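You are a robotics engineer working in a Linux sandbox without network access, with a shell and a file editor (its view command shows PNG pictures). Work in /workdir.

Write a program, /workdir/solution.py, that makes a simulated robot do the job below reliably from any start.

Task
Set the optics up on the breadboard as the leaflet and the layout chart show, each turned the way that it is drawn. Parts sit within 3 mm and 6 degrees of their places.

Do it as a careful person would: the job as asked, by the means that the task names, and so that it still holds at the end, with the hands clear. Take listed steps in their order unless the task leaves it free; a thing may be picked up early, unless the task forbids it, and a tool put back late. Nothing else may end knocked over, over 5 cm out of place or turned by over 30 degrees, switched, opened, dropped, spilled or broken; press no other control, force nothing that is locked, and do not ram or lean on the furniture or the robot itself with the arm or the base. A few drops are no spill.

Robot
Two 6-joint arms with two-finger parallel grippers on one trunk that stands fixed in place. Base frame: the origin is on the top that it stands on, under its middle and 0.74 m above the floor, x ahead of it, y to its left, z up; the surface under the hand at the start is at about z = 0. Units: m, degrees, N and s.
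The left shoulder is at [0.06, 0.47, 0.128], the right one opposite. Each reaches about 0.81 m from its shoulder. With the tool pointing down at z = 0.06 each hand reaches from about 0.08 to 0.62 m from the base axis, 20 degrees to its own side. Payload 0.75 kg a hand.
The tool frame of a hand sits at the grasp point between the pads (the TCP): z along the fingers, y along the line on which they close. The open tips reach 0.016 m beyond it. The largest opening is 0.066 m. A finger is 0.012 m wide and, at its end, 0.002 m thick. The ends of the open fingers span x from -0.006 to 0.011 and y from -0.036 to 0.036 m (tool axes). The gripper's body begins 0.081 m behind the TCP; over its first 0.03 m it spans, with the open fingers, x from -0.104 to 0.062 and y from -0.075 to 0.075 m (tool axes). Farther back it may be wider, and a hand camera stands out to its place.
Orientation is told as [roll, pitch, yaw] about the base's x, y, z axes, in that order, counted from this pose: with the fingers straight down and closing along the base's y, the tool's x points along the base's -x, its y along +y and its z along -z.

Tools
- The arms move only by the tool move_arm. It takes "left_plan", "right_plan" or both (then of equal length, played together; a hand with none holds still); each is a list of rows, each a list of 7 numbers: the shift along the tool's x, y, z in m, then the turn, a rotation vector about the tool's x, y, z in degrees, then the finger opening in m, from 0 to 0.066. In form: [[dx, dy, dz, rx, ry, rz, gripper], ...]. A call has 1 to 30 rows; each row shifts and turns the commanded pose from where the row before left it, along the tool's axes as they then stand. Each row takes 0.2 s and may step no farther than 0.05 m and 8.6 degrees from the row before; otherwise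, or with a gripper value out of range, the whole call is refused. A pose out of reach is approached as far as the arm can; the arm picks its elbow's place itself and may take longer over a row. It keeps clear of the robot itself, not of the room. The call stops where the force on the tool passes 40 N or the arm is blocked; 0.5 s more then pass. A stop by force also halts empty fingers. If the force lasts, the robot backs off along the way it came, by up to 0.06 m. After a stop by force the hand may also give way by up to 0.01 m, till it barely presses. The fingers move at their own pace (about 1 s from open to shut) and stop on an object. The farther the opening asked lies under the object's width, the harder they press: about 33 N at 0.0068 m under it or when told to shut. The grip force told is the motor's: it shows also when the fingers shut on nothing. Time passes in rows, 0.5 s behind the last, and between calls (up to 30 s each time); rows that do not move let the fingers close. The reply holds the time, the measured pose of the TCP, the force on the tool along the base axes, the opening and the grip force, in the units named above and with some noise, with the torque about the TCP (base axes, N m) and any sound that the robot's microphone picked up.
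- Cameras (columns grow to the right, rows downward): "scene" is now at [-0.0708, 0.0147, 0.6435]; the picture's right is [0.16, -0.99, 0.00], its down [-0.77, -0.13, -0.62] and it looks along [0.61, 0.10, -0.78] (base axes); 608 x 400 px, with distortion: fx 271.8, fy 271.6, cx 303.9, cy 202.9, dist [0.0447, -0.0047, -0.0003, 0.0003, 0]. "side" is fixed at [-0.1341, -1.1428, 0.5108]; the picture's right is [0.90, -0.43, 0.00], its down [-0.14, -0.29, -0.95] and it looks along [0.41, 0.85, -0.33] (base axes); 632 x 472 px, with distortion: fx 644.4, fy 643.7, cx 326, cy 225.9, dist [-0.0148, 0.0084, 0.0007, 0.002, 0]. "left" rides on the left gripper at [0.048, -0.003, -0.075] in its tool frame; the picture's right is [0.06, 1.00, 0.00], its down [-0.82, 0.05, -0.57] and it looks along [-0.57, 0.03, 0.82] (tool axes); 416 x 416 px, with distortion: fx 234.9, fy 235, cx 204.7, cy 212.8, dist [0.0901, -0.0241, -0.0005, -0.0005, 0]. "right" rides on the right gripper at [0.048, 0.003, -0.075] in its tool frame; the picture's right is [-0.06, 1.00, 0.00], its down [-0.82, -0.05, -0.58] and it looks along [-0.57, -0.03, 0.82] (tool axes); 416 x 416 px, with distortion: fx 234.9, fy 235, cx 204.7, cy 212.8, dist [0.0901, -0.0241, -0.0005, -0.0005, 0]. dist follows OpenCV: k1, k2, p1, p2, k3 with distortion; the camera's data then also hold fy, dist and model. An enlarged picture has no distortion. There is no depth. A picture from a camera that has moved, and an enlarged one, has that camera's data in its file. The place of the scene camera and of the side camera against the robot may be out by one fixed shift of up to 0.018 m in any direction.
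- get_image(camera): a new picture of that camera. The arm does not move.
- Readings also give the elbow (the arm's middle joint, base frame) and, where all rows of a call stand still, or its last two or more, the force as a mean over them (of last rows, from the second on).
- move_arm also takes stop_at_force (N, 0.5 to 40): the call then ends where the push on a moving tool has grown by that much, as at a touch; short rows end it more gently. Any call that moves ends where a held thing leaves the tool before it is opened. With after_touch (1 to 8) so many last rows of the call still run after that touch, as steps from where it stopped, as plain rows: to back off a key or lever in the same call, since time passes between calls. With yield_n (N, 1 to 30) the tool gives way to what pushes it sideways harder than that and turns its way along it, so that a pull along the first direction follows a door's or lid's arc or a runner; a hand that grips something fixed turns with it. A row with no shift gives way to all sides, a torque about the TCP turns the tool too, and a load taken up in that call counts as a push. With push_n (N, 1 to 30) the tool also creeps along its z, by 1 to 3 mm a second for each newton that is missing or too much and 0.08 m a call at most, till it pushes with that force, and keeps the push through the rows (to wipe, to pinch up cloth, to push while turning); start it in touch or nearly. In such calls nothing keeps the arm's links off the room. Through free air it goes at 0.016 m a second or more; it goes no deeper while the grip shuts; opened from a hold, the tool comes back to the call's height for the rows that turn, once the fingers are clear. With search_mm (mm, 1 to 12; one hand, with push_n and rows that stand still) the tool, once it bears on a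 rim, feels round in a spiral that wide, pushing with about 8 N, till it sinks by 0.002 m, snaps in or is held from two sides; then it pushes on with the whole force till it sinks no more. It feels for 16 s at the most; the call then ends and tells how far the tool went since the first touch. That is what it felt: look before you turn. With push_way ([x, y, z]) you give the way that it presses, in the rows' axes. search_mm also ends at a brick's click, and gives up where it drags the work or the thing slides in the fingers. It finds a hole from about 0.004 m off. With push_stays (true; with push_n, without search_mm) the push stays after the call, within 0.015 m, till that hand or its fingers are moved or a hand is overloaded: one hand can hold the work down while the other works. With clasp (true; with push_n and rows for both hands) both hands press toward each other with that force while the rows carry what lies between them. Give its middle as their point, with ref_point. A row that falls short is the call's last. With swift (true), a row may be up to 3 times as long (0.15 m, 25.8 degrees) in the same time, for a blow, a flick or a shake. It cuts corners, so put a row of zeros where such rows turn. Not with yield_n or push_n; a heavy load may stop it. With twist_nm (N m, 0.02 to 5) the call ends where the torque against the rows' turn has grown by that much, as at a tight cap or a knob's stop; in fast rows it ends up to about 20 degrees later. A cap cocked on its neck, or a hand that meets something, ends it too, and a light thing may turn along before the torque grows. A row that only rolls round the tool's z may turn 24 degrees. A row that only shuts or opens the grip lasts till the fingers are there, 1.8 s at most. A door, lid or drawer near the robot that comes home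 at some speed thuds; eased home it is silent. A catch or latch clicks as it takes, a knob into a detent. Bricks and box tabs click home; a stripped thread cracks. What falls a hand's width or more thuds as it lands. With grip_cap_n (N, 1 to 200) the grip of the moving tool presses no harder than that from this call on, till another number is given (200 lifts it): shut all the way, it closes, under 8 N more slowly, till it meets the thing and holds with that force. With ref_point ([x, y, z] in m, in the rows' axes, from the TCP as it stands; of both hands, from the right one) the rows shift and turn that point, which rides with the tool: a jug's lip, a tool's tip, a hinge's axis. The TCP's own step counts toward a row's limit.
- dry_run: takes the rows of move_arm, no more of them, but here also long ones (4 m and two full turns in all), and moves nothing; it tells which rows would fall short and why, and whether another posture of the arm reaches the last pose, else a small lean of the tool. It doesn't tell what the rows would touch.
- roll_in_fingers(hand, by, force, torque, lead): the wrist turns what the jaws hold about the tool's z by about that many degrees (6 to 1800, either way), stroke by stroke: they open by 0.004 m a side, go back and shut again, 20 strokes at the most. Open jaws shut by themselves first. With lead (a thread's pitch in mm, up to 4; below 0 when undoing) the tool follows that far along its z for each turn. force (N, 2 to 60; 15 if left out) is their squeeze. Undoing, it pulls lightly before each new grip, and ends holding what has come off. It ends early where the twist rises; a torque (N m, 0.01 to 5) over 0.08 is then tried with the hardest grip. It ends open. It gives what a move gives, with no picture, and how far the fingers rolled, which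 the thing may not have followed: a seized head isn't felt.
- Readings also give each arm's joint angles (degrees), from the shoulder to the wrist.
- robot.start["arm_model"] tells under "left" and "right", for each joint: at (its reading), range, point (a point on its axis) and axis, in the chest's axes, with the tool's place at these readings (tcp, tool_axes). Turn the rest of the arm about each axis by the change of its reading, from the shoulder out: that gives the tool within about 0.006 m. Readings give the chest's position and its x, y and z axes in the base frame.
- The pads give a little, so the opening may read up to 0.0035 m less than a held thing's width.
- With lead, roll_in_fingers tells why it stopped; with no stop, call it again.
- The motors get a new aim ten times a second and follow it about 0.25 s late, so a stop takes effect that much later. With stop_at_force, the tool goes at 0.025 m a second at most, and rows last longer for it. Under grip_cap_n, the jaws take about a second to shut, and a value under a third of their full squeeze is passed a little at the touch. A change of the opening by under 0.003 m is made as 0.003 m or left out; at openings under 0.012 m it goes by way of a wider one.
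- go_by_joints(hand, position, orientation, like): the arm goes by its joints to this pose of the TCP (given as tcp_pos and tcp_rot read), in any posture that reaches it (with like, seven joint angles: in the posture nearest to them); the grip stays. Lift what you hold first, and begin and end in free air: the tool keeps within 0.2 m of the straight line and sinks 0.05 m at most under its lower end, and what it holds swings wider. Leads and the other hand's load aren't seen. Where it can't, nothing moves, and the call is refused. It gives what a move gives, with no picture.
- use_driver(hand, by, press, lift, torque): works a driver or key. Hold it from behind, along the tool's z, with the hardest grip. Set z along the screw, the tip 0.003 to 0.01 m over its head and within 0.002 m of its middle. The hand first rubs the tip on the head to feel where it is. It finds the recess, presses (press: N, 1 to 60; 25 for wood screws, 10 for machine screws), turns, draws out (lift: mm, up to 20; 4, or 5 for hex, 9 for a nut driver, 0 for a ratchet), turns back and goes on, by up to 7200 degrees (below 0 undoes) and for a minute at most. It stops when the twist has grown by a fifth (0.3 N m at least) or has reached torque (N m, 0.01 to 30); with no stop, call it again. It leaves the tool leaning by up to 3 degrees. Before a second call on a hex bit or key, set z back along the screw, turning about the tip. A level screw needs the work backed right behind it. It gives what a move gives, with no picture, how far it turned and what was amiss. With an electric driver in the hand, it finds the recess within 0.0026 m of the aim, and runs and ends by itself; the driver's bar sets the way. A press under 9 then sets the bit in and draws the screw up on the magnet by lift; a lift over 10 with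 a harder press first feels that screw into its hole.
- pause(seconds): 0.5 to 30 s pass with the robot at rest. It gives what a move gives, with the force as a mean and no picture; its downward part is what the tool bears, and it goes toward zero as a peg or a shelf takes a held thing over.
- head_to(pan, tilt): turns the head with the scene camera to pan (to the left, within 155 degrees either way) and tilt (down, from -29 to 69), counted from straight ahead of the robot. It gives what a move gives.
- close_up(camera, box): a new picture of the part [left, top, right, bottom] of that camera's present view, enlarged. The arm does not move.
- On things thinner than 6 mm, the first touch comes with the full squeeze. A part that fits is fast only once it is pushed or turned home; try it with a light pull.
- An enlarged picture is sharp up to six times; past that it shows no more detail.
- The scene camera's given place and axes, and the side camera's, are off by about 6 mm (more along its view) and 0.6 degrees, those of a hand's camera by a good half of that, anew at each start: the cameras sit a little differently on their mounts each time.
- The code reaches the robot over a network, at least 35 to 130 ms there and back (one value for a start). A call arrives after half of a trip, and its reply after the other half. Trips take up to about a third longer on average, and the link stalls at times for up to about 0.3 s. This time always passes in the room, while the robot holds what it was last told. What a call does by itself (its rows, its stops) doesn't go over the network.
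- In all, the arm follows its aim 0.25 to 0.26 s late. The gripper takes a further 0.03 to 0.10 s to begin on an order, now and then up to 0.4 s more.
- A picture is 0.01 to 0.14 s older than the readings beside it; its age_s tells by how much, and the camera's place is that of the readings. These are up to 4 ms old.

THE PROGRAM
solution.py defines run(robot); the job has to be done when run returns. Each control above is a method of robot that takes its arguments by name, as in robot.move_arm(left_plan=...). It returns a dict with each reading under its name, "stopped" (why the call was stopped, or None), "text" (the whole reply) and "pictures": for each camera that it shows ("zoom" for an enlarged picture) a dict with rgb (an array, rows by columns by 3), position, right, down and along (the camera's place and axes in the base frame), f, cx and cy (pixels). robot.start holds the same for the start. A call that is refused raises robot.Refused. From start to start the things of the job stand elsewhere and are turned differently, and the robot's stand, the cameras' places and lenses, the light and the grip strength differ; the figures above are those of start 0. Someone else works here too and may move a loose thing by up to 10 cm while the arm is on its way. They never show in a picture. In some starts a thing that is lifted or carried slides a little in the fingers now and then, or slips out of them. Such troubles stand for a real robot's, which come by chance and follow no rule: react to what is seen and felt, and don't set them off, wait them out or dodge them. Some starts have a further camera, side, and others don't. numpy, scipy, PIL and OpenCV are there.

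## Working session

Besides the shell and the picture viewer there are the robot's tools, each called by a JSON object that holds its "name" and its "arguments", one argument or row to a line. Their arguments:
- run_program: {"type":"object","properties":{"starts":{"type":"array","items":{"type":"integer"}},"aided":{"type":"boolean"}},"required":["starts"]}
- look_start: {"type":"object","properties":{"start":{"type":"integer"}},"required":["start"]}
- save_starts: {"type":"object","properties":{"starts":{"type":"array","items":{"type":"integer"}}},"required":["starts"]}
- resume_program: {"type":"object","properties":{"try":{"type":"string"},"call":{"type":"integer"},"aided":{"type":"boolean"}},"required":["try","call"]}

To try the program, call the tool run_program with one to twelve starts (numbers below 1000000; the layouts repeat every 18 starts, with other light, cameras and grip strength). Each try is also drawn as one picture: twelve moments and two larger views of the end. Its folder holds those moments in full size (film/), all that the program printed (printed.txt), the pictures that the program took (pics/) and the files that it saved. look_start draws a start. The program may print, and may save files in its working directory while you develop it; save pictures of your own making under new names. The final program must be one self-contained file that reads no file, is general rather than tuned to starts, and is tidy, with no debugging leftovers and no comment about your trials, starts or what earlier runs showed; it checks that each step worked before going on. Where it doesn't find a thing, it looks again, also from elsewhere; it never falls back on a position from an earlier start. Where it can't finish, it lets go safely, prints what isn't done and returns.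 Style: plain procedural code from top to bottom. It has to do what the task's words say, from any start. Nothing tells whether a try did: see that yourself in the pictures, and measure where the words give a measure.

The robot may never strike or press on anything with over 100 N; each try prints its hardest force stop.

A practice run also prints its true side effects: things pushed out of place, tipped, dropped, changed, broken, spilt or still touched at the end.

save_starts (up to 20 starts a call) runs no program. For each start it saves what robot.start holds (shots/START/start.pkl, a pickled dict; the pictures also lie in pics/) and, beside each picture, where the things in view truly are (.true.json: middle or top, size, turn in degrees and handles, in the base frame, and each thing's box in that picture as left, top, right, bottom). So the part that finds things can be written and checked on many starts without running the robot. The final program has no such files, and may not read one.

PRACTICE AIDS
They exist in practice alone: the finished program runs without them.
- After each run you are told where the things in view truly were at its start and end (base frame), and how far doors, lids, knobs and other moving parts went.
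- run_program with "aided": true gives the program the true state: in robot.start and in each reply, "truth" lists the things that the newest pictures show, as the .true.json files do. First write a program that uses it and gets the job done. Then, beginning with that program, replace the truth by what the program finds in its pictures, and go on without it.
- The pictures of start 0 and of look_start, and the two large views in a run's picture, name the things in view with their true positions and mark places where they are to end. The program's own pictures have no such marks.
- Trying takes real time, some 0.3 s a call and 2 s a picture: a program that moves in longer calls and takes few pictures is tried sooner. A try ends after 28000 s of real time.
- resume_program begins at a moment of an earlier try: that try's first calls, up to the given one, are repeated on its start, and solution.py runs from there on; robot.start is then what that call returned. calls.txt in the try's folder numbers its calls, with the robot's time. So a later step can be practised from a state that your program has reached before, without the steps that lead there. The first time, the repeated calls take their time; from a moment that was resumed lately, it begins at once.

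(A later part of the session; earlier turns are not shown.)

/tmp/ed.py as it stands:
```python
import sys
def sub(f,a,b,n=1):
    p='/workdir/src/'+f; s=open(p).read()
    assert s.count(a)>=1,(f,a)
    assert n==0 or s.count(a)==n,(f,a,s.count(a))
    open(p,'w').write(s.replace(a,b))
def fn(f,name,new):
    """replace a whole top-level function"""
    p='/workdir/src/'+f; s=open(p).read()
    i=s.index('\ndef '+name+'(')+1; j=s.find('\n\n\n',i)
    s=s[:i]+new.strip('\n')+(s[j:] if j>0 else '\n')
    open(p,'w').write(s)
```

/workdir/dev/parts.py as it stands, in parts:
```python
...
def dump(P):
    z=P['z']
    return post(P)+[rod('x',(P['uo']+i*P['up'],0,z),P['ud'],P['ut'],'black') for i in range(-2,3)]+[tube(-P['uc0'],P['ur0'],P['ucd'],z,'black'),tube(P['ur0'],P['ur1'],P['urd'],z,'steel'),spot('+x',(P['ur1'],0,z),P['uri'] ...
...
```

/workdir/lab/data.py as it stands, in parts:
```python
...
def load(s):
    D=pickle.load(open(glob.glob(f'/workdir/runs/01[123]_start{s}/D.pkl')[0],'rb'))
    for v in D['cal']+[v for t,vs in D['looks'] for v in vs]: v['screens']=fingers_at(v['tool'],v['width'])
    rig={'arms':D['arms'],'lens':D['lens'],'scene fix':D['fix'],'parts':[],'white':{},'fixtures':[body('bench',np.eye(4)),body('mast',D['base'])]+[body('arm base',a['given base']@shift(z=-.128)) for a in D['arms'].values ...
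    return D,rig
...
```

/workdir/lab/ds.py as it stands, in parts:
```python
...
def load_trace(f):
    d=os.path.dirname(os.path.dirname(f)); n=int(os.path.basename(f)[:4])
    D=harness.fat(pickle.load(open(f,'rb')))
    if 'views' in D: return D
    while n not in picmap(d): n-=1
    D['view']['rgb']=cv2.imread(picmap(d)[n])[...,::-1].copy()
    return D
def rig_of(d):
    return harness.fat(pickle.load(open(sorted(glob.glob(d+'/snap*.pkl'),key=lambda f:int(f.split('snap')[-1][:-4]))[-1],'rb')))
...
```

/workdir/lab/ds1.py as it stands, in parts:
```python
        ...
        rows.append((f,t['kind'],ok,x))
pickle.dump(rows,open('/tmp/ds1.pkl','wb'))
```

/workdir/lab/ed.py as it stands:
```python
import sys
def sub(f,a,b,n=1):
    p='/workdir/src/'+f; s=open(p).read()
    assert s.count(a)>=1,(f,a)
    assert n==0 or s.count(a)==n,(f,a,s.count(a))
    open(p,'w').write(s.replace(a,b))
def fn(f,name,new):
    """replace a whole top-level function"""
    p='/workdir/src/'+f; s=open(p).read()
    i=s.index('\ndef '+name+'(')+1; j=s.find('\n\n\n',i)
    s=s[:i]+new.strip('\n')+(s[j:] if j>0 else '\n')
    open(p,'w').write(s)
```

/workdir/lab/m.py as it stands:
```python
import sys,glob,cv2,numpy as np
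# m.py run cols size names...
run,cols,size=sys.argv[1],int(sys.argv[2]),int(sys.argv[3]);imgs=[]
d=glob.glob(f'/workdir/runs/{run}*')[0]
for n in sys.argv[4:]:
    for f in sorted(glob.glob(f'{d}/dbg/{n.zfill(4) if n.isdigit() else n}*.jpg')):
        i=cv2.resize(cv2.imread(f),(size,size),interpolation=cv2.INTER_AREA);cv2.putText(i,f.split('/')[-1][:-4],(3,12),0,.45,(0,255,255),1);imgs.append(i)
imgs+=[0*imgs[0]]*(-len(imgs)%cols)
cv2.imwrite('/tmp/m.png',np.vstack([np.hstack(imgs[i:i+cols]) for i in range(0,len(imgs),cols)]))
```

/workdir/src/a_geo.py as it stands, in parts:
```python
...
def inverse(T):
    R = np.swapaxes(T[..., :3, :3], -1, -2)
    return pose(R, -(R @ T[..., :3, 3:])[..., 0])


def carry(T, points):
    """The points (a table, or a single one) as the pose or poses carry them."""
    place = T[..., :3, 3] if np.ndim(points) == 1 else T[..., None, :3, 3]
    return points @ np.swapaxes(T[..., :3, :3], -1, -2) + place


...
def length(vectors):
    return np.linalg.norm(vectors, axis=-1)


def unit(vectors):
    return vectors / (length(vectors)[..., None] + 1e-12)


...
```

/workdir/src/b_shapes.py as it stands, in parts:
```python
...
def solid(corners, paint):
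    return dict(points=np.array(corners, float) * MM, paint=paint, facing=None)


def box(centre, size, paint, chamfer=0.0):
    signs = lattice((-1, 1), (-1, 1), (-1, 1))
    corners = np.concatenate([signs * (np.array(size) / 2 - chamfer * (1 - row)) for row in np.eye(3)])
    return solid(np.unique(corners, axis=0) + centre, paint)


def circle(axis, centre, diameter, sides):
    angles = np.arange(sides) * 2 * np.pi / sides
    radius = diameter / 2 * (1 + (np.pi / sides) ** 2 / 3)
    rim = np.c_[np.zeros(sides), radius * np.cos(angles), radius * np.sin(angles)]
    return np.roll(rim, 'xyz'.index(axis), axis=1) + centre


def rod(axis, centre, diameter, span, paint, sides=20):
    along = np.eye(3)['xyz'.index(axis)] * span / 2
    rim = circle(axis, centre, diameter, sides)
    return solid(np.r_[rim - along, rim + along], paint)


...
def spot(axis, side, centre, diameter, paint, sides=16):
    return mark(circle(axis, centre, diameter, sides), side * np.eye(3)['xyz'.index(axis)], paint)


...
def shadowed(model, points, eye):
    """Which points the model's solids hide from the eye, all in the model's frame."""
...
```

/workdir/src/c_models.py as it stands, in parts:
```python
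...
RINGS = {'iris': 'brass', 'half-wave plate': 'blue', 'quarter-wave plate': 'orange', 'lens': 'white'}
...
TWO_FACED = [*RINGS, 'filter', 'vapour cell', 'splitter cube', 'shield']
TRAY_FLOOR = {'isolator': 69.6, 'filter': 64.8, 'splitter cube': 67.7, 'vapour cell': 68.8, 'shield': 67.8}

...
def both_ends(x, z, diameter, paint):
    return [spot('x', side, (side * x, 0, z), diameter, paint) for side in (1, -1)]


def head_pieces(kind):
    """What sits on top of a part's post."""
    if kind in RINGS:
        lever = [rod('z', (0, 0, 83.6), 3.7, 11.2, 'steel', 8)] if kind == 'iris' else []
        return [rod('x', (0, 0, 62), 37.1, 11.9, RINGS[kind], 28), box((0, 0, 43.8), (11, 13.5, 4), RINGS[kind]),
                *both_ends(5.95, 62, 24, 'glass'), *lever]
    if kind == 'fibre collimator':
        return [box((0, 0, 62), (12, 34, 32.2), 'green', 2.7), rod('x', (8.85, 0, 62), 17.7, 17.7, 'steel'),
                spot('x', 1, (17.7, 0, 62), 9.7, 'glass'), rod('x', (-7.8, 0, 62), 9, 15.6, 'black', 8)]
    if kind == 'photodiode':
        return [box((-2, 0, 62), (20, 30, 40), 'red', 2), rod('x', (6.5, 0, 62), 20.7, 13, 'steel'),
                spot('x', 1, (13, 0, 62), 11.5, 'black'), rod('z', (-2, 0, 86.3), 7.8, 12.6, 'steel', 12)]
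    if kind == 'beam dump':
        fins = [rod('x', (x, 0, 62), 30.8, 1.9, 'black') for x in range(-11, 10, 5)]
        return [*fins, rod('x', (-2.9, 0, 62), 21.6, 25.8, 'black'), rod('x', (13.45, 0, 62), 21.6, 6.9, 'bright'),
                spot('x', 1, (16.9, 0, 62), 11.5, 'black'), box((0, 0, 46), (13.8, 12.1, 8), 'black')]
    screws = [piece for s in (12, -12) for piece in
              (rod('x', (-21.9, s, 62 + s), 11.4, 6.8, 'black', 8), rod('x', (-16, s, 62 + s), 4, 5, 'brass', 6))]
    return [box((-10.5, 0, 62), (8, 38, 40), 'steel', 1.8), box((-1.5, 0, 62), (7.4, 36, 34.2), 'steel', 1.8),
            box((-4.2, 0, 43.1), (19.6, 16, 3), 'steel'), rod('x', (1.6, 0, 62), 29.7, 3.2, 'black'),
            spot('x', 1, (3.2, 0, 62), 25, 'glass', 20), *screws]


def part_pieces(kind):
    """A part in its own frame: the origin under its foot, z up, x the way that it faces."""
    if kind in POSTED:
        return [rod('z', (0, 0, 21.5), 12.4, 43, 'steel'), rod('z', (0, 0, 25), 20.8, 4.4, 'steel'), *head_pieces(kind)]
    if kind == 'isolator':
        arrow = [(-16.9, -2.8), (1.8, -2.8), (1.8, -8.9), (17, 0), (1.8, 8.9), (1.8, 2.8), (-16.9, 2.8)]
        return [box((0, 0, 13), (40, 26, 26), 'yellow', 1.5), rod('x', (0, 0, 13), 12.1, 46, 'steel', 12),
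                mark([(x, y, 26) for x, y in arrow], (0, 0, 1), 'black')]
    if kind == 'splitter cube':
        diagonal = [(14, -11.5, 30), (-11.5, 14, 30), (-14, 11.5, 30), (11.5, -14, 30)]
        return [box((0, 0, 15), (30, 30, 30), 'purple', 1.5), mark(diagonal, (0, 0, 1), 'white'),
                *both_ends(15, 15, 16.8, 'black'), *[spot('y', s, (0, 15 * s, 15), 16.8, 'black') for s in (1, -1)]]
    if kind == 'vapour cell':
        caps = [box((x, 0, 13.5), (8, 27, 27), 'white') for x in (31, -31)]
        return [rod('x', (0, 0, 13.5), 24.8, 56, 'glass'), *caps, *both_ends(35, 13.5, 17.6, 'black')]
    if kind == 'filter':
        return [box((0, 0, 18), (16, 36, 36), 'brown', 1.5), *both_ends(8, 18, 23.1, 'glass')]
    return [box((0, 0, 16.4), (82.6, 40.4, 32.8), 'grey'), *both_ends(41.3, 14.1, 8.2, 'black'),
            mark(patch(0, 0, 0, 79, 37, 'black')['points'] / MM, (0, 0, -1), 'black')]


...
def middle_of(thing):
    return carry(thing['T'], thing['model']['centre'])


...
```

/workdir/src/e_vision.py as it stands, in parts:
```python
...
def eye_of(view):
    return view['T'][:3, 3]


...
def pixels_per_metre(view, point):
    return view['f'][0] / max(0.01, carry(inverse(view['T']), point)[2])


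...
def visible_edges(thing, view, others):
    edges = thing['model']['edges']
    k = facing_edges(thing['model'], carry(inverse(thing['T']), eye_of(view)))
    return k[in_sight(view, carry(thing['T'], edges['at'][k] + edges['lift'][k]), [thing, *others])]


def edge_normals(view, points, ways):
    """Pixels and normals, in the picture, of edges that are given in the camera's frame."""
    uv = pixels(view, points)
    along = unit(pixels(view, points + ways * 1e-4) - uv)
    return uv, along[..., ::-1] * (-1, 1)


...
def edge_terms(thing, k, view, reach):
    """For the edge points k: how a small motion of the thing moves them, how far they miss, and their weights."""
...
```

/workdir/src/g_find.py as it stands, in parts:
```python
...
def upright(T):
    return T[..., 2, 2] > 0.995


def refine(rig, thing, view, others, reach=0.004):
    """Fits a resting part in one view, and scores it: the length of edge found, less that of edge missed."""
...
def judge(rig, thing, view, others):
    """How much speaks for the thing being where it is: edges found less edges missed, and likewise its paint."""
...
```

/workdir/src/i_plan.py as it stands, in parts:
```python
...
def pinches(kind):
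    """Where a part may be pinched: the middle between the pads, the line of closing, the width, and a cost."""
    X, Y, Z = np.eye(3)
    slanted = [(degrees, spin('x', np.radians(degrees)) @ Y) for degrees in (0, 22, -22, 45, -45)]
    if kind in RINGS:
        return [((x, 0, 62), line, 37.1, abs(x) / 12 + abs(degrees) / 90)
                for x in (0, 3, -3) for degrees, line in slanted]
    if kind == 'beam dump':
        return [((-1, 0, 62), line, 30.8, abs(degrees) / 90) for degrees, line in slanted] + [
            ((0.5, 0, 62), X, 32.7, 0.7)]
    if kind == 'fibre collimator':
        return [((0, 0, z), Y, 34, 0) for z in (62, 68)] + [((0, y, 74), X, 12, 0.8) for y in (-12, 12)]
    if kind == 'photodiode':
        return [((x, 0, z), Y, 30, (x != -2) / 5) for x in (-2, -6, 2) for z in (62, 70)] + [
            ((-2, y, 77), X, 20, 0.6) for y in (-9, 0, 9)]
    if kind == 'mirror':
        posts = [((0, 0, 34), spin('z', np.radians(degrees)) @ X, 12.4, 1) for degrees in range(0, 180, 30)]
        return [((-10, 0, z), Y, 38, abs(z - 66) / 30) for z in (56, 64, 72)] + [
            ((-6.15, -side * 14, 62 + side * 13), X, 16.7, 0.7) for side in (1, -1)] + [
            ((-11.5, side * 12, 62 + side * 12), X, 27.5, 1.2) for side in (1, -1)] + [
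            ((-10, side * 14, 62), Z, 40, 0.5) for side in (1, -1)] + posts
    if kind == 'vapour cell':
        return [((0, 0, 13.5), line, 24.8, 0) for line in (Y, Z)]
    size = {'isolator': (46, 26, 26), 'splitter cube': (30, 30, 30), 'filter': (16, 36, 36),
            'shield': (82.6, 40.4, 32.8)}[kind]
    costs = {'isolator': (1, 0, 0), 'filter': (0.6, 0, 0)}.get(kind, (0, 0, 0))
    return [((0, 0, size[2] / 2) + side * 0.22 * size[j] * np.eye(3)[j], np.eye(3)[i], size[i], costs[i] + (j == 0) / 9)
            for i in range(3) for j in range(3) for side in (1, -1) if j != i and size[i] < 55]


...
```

View /tmp/m.png

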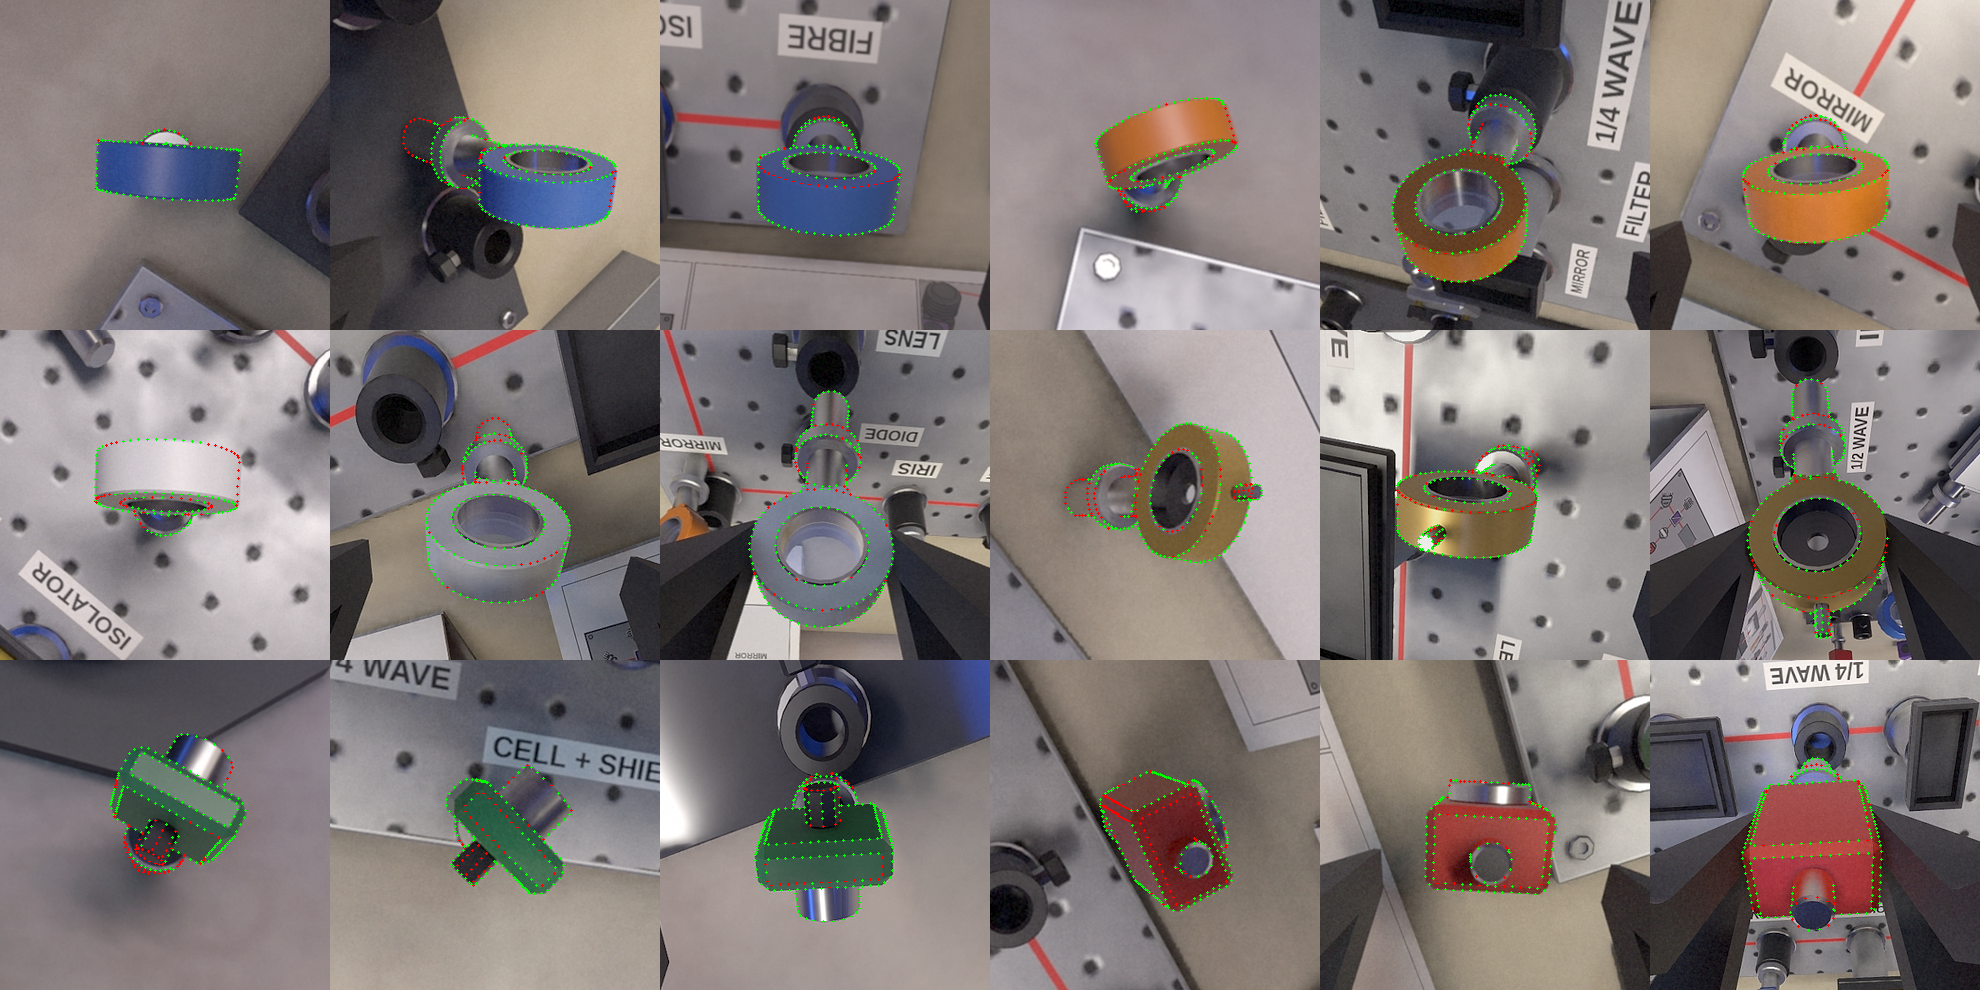

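View /tmp/m2.png

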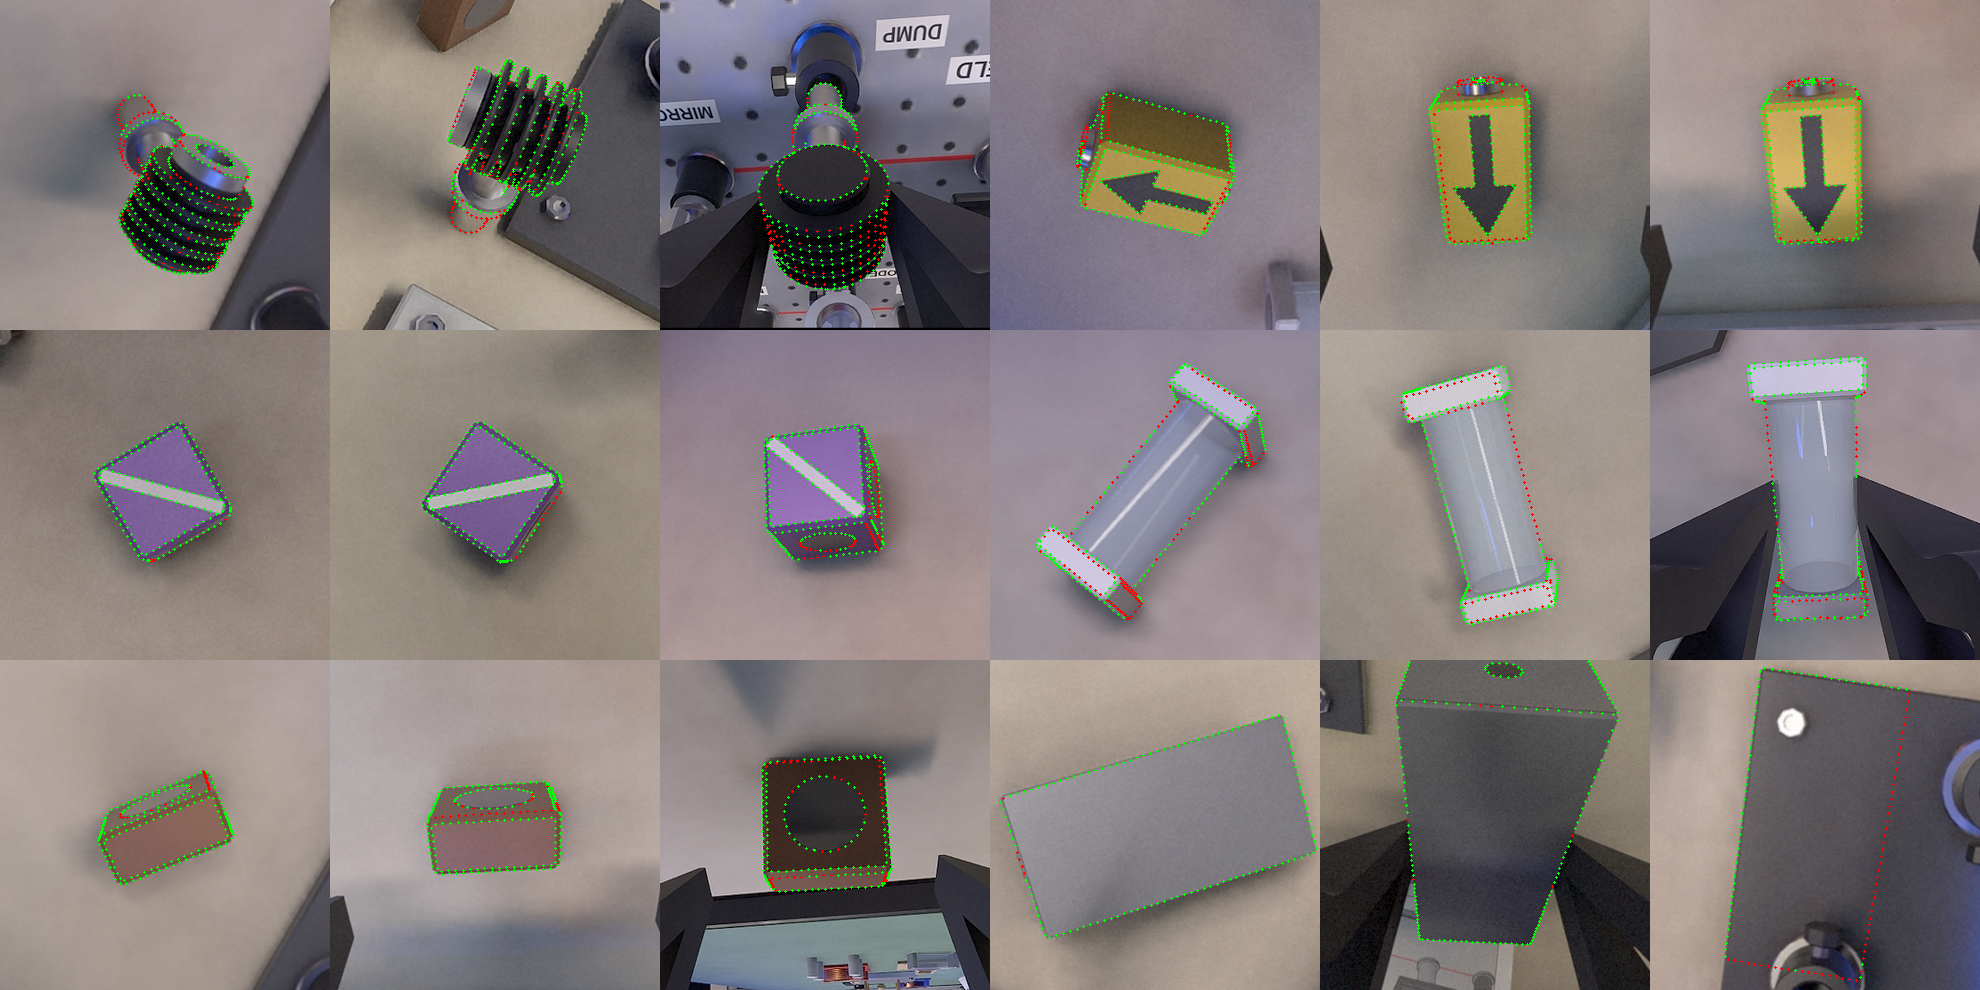

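```bash
cd /workdir/lab; export OMP_NUM_THREADS=1 OPENBLAS_NUM_THREADS=1; cp -r ../src /tmp/src_v1; cat > /tmp/e.py <<'E'
from ed import *
f='c_models.py'
sub(f,"""        return [rod('x', (0, 0, 62), 37.1, 11.9, RINGS[kind], 28), box((0, 0, 43.8), (11, 13.5, 4), RINGS[kind]),
                *both_ends(5.95, 62, 24, 'glass'), *lever]""","""        return [rod('x', (0, 0, 62.2), 37.1, 11.8, RINGS[kind], 28), box((0, 0, 44), (11.3, 13.2, 4), RINGS[kind]),
                *both_ends(5.9, 62.2, 24, 'glass'), *lever]""")
sub(f,"box((0, 0, 62), (12, 34, 32.2), 'green', 2.7)","box((0, 0, 60.2), (12, 34, 36), 'green', 2.7)")
sub(f,"rod('x', (-7.8, 0, 62), 9, 15.6, 'black', 8)","rod('x', (-7.8, 0, 62), 8.5, 15.6, 'black', 12)")
sub(f,"""[box((-2, 0, 62), (20, 30, 40), 'red', 2), rod('x', (6.5, 0, 62), 20.7, 13, 'steel'),
                spot('x', 1, (13, 0, 62), 11.5, 'black'), rod('z', (-2, 0, 86.3), 7.8, 12.6, 'steel', 12)]""","""[box((-2, 0, 62.2), (20, 30, 40), 'red', 2), rod('x', (6.4, 0, 62.2), 21.2, 12.8, 'steel'),
                spot('x', 1, (12.8, 0, 62.2), 11.6, 'black'), rod('z', (-2.9, 0, 86.2), 8.7, 12.6, 'steel', 12)]""")
sub(f,"""        fins = [rod('x', (x, 0, 62), 30.8, 1.9, 'black') for x in range(-11, 10, 5)]
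        return [*fins, rod('x', (-2.9, 0, 62), 21.6, 25.8, 'black'), rod('x', (13.45, 0, 62), 21.6, 6.9, 'bright'),
                spot('x', 1, (16.9, 0, 62), 11.5, 'black'), box((0, 0, 46), (13.8, 12.1, 8), 'black')]""","""        fins = [rod('x', (x, 0, 62.5), 30.8, 1.9, 'black') for x in range(-11, 10, 5)]
        return [*fins, rod('x', (-2.9, 0, 62.5), 20.5, 25.8, 'black'), rod('x', (13.3, 0, 62.5), 21.5, 7, 'bright'),
                spot('x', 1, (16.8, 0, 62.5), 11.6, 'black'), box((0, 0, 46), (14, 12, 8), 'black')]""")
sub(f,"""(rod('x', (-21.9, s, 62 + s), 11.4, 6.8, 'black', 8), rod('x', (-16, s, 62 + s), 4, 5, 'brass', 6))]
    return [box((-10.5, 0, 62), (8, 38, 40), 'steel', 1.8), box((-1.5, 0, 62), (7.4, 36, 34.2), 'steel', 1.8),
            box((-4.2, 0, 43.1), (19.6, 16, 3), 'steel'), rod('x', (1.6, 0, 62), 29.7, 3.2, 'black'),
            spot('x', 1, (3.2, 0, 62), 25, 'glass', 20), *screws]""","""(rod('x', (-22, s, 62 + s), 11.3, 7, 'black', 8), rod('x', (-16, s, 62 + s), 4.8, 5.5, 'brass', 10))]
    return [box((-10.6, 0, 62), (8, 38, 40), 'steel', 1.8), box((-1.6, 0, 63), (7, 36, 36), 'steel', 1.6),
            box((-4.3, 0, 42.5), (19.3, 16, 2), 'steel'), rod('x', (1.4, 0, 62), 28, 3.2, 'black'),
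            spot('x', 1, (3, 0, 62), 25.6, 'glass', 20), *screws]""")
sub(f,"""        return [rod('z', (0, 0, 21.5), 12.4, 43, 'steel'), rod('z', (0, 0, 25), 20.8, 4.4, 'steel'), *head_pieces(kind)]""","""        post = np.concatenate([circle('z', (0, 0, z), width, 20) for z, width in ((0.4, 10.8), (2, 12.4), (43, 12.4))])
        return [solid(post, 'steel'), rod('z', (0, 0, 25), 20.8, 4.4, 'steel'), *head_pieces(kind)]""")
sub(f,"""        caps = [box((x, 0, 13.5), (8, 27, 27), 'white') for x in (31, -31)]
        return [rod('x', (0, 0, 13.5), 24.8, 56, 'glass'), *caps, *both_ends(35, 13.5, 17.6, 'black')]""","""        caps = [box((x, 0, 14), (8, 28, 28), 'white', 1) for x in (31, -31)]
        return [rod('x', (0, 0, 14), 24.9, 56, 'glass'), *caps, *both_ends(35, 14, 17.6, 'black')]""")
sub(f,"'vapour cell': 68.8","'vapour cell': 68.7")
sub(f,"""[box((0, 0, 16.4), (82.6, 40.4, 32.8), 'grey'), *both_ends(41.3, 14.1, 8.2, 'black'),""","""[box((0, 0, 16.3), (82.8, 40.6, 32.6), 'grey'), *both_ends(41.4, 14, 8.2, 'black'),""")
sub('i_plan.py',"((0, 0, 13.5), line, 24.8, 0)","((0, 0, 14), line, 24.9, 0)")
sub('i_plan.py',"(82.6, 40.4, 32.8)","(82.8, 40.6, 32.6)")
E
PYTHONPATH=. python /tmp/e.py
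for k in "shield" "vapour cell" "filter" "splitter cube" isolator mirror iris "beam dump"; do echo $k; cat ../runs/02[02]*/log.txt | awk -v k="$k" '/MOVE/{on=index($0,"MOVE "k)>0} /placed/&&on{sub(/.*placed/,"");print}' | tr -s ' ' | tr '\n' ' ' | cut -c1-420; echo; done
cat > ds2.py <<'E'
from ds import *
from scipy.spatial import KDTree
def keyed(view,thing,k,scale):
    e,M=thing['model']['edges'],inverse(view['T'])@thing['T']
    uv,n=edge_normals(view,carry(M,e['at'][k]),e['way'][k]@M[:3,:3].T)
    return np.c_[uv/scale,0.003*(n[:,0]**2-n[:,1]**2),0.006*n[:,0]*n[:,1]]
def feats(rig,thing,view,others):
    model=thing['model'];edges=model['edges'];k=visible_edges(thing,view,others)
    if len(k)<5: return None
    ppm=pixels_per_metre(view,middle_of(thing));tol=max(1.0,0.0005*ppm)
    _,miss,sure,weight=edge_terms(thing,k,view,tol)
    eye=carry(inverse(thing['T']),eye_of(view));rays=unit(eye-edges['at'][k]);seen=3*weight*length(np.cross(edges['way'][k],rays));found=sure*(np.abs(miss)<tol)
    bench=others[0];j=visible_edges(bench,view,[]);old=np.zeros(len(k),bool);through=(0,0)
    if len(j)>4:
        A,B=keyed(view,thing,k,ppm),keyed(view,bench,j,ppm)
        _,m2,s2,w2=edge_terms(bench,j,view,2*tol);f2=s2*(np.abs(m2)<2*tol)
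        old=KDTree(B).query(A)[0]<0.0018
        h=shadowed(model,carry(inverse(thing['T']),bench['model']['edges']['at'][j]),eye)&(KDTree(A).query(B)[0]>0.0018)
        through=(3*w2[h].sum(),(3*w2*f2)[h].sum())
    sc=judge(rig,thing,view,others);paint=(sc if thing['kind']=='mirror' or upright(thing['T']) else (sc+10)/.85)-seen@(found-0.3)
    return [seen[~old].sum(),(seen*found)[~old].sum(),seen[old].sum(),(seen*found)[old].sum(),*through,paint,sc,thing['share']]
R=pickle.load(open('/tmp/ds1.pkl','rb'));rows=[]
for f,kind,ok,x in R:
    rig=rig_of(f.split('/dbg')[0]) if not rows or rows[-1][0].split('/dbg')[0]!=f.split('/dbg')[0] else rig
    D=load_trace(f);t=refine(rig,D['thing'],D['view'],D['others'],0.002);y=feats(rig,t,D['view'],D['others'])
    real=(x[1]>0.43 and x[5]>0.25) or (x[1]>.55 and x[0]>150) or (kind=='splitter cube')
    if y: rows.append((f,kind,real,y))
pickle.dump(rows,open('/tmp/ds2.pkl','wb'))
E
python ds2.py; cat > /tmp/t.py <<'E'
import pickle,numpy as np
np.set_printoptions(linewidth=200,suppress=True,precision=2)
R=pickle.load(open('/tmp/ds2.pkl','rb'))
def g(x):
    L,F,oL,oF,tL,tF,paint,sc,sh=x;th=max(0,tF-.35*tL)
    return F/(L+20),F-.3*L-th+min(paint,50),th
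for real in (True,False):
    S=sorted([r for r in R if r[2]==real],key=lambda r:(g(r[3])[1]+300*(g(r[3])[0]-.3))*(1 if real else -1))
    print(real,len(S))
    for r in S[:14]: x=g(r[3]);print(r[0][14:-4].replace('/dbg',''),r[1][:6],'sup %.2f score %.0f through %.0f'%x,'=> %.0f'%(x[1]+300*(x[0]-.3)),np.array(r[3]).round(0)[:8])
E
python /tmp/t.py
```

```text
shield
 [-0.5 0.7 1.2 0. 0. -0.1]  [ 0.4 0.9 0.7 0. 0.2 -0.1]  [-0.7 0.2 0.8 0. -0. 0.2]  [-0.3 0.3 -0.3 -0. -0. 0.5]  [-0.5 0.1 0.6 -0. 0. -0.1] 

vapour cell
 [ 0.4 0. -0.1 -0. 0. 0. ]  [ 0.5 0.2 -0.4 -0.1 0.1 -0.8]  [-0.1 -0. 0. 0. 0. 0.1]  [-0.5 0.2 0.2 0.1 -0. 0.5]  [ 0.4 0.2 0.2 -0. 0.1 -0.4]  [-0.3 0.2 0.3 0. 0. 0.2]  [-0.8 -0.3 0.2 -0. 0. 0.3] 

filter
 [ 0.9 0.6 -0.3 0.1 -0. -0.8]  [ 1.1 -0.2 -0.9 0. -0. -0.7]  [-1.6 -2. -0.2 0.1 -0.1 0.2]  [-1.8 -1.5 1.5 0. 0.2 -0. ]  [ 9.8 11.1 -36.2 -147.1 0. 99.9]  [-1.9 -0.6 1.6 0. -0. 0.3]  [ 0.6 0.7 0.4 -0. 0. -1. ]  [-1.1 -1.3 1. -0. 0. -0. ]  [-1.2 -0.7 -0.4 -0. 0. 0.1] 

splitter cube
 [ 1. -0.3 0.8 0. -0. 0.2]  [-0.1 0.5 0.2 0.1 -0.1 -0.1]  [ 0. 0.3 2.1 0.1 -0. 180. ]  [ 0.3 -0.4 0.7 0. -0. -0.2]  [ 0.4 0. 0.4 0. -0.1 0.1]  [-0.3 0.3 4. 0. -0. -0.2]  [ 0.4 0.7 0.3 -0.1 0. 0.1] 

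isolator
 [ 0. -0.1 0.5 0. -0. 0.2]  [-0.3 0.5 0.8 0. 0.1 -0.6]  [ 0.1 -1.1 -0.2 0. -0. -0. ]  [0.2 0.6 0.7 0. 0.1 0. ]  [ 0.5 -2.3 -0. 0. -0.1 -0.2]  [-0.3 0.6 0.4 -0. 0. 0.2]  [-1.5 0.4 1.7 -0. 0.1 0. ]  [-0.4 -1.5 0.2 0. -0. 0.4]  [ 0.4 1. 1. 0. -0. -0.3]  [ 0.3 -0.5 -0.2 0. -0. 0.3]  [ 0.4 0.6 0.7 -0. 0.1 -0.2]  [-0.4 -0.5 0.4 -0.1 -0. 0.3]  [-0.2 -1.1 0.1 0. -0.1 0.2]  [ 0.3 -0.3 1.2 0. 0.1 -0.1] 

mirror
 [ 1.1 -1.4 1.4 0.2 0.4 0.3]  [-0.4 0.6 -1.2 0.1 0.1 -0.3]  [-0.6 0.2 0.2 -0. -0. -0.2]  [ 0.3 0.4 0.9 -0. -0. -0.3]  [ 0.3 0.4 0. -0. 0.1 -0.3]  [-0.1 -0.5 0.3 -0. -0.1 1.1]  [-0.1 -0.3 -0.3 0. 0.1 0.1]  [ 1.7 0. -0.9 -0.5 0. 0.9]  [ 0.4 0.1 0.1 -0.1 0. 0. ]  [ 1. -1.1 0.5 0.1 -0.1 -0.3]  [-1.5 -2.5 2.7 0.3 1.5 -0. ]  [ 0.1 0. 0.2 0.1 -0. 0.3]  [-1.1 -0.3 1.9 -0.2 1. -0.2]  [ 0.5 -0.2 0.5 0.1 -0. 0.5]  [-0.1 0.6 -1.

iris
 [ 0.6 -1.1 -1. 0.8 0.3 -0.9]  [-0.4 -0.4 -0.2 -0.1 -0. 0.3]  [ 1.6 -1.3 0.3 -0. 0.1 -0. ]  [-0.5 -0.2 0.5 0.1 0.1 0. ]  [-2.4 0.8 2.1 -1. 0.8 0.3]  [0.6 0.1 1. 0. 0. 0.5]  [-0.1 -0.5 0.8 0. -0.1 0.3]  [ 0.2 0.4 0.6 -0. -0.1 -0.1]  [-0.7 -0.1 1.1 -0.1 0. 2.3]  [-0. 0.1 1.4 0. 0.1 -0.3]  [ 1.9 -1.7 3.2 0.1 -0.1 179.8]  [-1. 0.5 2.4 -0. 0. -0.6]  [ 0.1 -0.1 1.1 0. -0.1 1.1] 

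beam dump
 [-0.2 0.2 0.6 -0. 0. 0.2]  [-0.4 0.5 0.3 -0. -0.2 0.3]  [ 0.6 0.1 0.8 0. -0.1 -0.3]  [0.3 0.4 0.6 0. 0. 0.2]  [ 0.8 0.4 1.3 -0. -0.1 0.2]  [ 0.1 0.4 0.3 -0. -0.1 0.2] 

True 720
022_start5/1487_exam shield sup 0.46 score -118 through 112 => -71 [326. 159. 211. 192. 266. 205. -68.  93.]
022_start5/1208_exam shield sup 0.56 score 1 through 47 => 78 [252. 151. 236. 222. 201. 117. -28. 159.]
020_start9/0705_look mirror sup 0.59 score 27 through 45 => 112 [200. 129.  86.  65. 299. 149.   3. 110.]
022_start2/1629_look lens sup 0.59 score 30 through 0 => 116 [100.  70.  32.  27. 218.  34. -10.  47.]
022_start3/1145_look splitt sup 0.62 score 21 through 0 => 118 [116.  85. 186. 124.  16.   4. -29.  89.]
017_start7/0162_exam mirror sup 0.49 score 62 through 0 => 119 [245. 130.  11.   6.  10.   1.   5.  65.]
020_start9/0368_look photod sup 0.49 score 70 through 14 => 127 [210. 113.   0.   0.  63.  36.  34.  84.]
022_start1/0148_exam lens sup 0.48 score 78 through 0 => 130 [281. 143.   1.   1. 120.  30.  19.  78.]
022_start3/0133_exam lens sup 0.52 score 73 through 0 => 138 [277. 153.  44.  38. 235.  30.   3.  98.]
022_start1/0722_look filter sup 0.52 score 73 through 0 => 138 [198. 113.   0.   0.  20.   3.  19.  52.]
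017_start7/0398_look half-w sup 0.59 score 51 through 0 => 139 [ 82.  60.  36.  24. 202.  26.  16.  64.]
022_start3/0922_look quarte sup 0.58 score 54 through 0 => 139 [ 90.  64.  35.  28. 104.  12.  17.  72.]
022_start0/1426_look splitt sup 0.69 score 25 through 0 => 143 [105.  86. 198. 148.   5.   0. -30. 113.]
020_start9/0647_look filter sup 0.50 score 102 through 0 => 163 [306. 164.   0.   0.   0.   0.  30. 102.]
False 79
022_start0/0234_look half-w sup 0.82 score 103 through 0 => 258 [113. 109.   0.   0.   0.   0.  28. 103.]
017_start9/0618_look quarte sup 0.73 score 96 through 0 => 226 [117. 100.   0.   0.   0.   0.  31.  96.]
022_start0/0265_look half-w sup 0.58 score 51 through 0 => 135 [ 59.  46.  58.  38. 159.  19.  23.  72.]
017_start7/0321_exam mirror sup 0.46 score 80 through 0 => 129 [423. 205.  21.  11. 101.  15.   2.  85.]
022_start3/0150_exam beam d sup 0.36 score 52 through 9 => 71 [495. 187.  18.   9. 107.  46.  22.  64.]
022_start2/0335_exam shield sup 0.27 score 45 through 0 => 35 [290.  82.   0.   0.   0.   0.  89.  61.]
017_start7/0262_exam mirror sup 0.33 score 8 through 0 => 18 [132.  51.   0.   0.   0.   0.  -3.   8.]
022_start5/1426_exam shield sup 0.24 score 32 through 0 => 13 [311.  79.   0.   0.   0.   0.  46.  32.]
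022_start2/0182_exam beam d sup 0.27 score -1 through 4 => -9 [96. 32. 44. 18. 73. 30. -0. -4.]
022_start2/0194_exam beam d sup 0.24 score -7 through 0 => -26 [591. 146.   0.   0.   0.   0.  25. -16.]
022_start5/1438_exam shield sup 0.14 score -28 through 32 => -76 [121.  20.   4.   3. 449. 189.  20.   6.]
022_start4/0154_exam vapour sup 0.10 score -19 through 3 => -80 [92. 11. 42. 23. 60. 24.  0. -6.]
017_start7/0185_exam mirror sup 0.17 score -42 through 35 => -81 [85. 18. 48. 39. 68. 59.  2. 18.]
017_start7/0208_exam mirror sup 0.06 score -12 through 0 => -83 [79.  6. 33. 22.  8.  3.  6.  0.]
```

```bash
cd /workdir; sed -n '/^\[73[0-9] /,/^\[76[0-9] /p' runs/022_start1/log.txt | tr -s ' ' | cut -c1-220 | head -30; cd lab; python m.py 022_start1 3 416 074
```

```text
[730 743s] PRINT Setback: there is no way to move the filter.
[730 743s] SNAP
[733 746s] PRINT Setback: there is no way to move the filter.
[733 746s] SNAP
[736 748s] SNAP
[739 757s] MOVE mirror left cost 7.4/2 w40 tilt 18>8 from [ 20.7 228.7 12.4] up-0.05 to [-198.4 240. 14.1] up-0.14
[742 760s] look mirror share 0.50 score 208
[744 760s] glide [ 1.3 1.1 -0.9 0. 0.2 -0.2]
[746 761s] look mirror share 0.56 score 239
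[747 762s] glide [-3.5 3.1 -7.1 -0.6 -1.1 -0.1]
[753 764s] TEXT move_arm stopped in row 2 (left hand): the force on the tool passed its limit at 43 N (the readings are from after the stop); the commanded pose is now the measured one stopped in row 2 (left hand): the f
[753 764s] PRINT Setback: the left arm stopped in row 2 (left hand): the force on the tool passed its limit at 43 N (the readings are from after the stop); the commanded pose is now the measured one.
[753 764s] SNAP
[759 774s] MOVE mirror left cost 7.5/2 w40 tilt 18>8 from [ 20.6 228.3 11.7] up-0.05 to [-276.1 219.2 14.1] up-0.14
[762 776s] look mirror share 0.58 score 222Traceback (most recent call last):
  File "/workdir/lab/m.py", line 8, in <module>
    imgs+=[0*imgs[0]]*(-len(imgs)%cols)
             ~~~~^^^
IndexError: list index out of range
```

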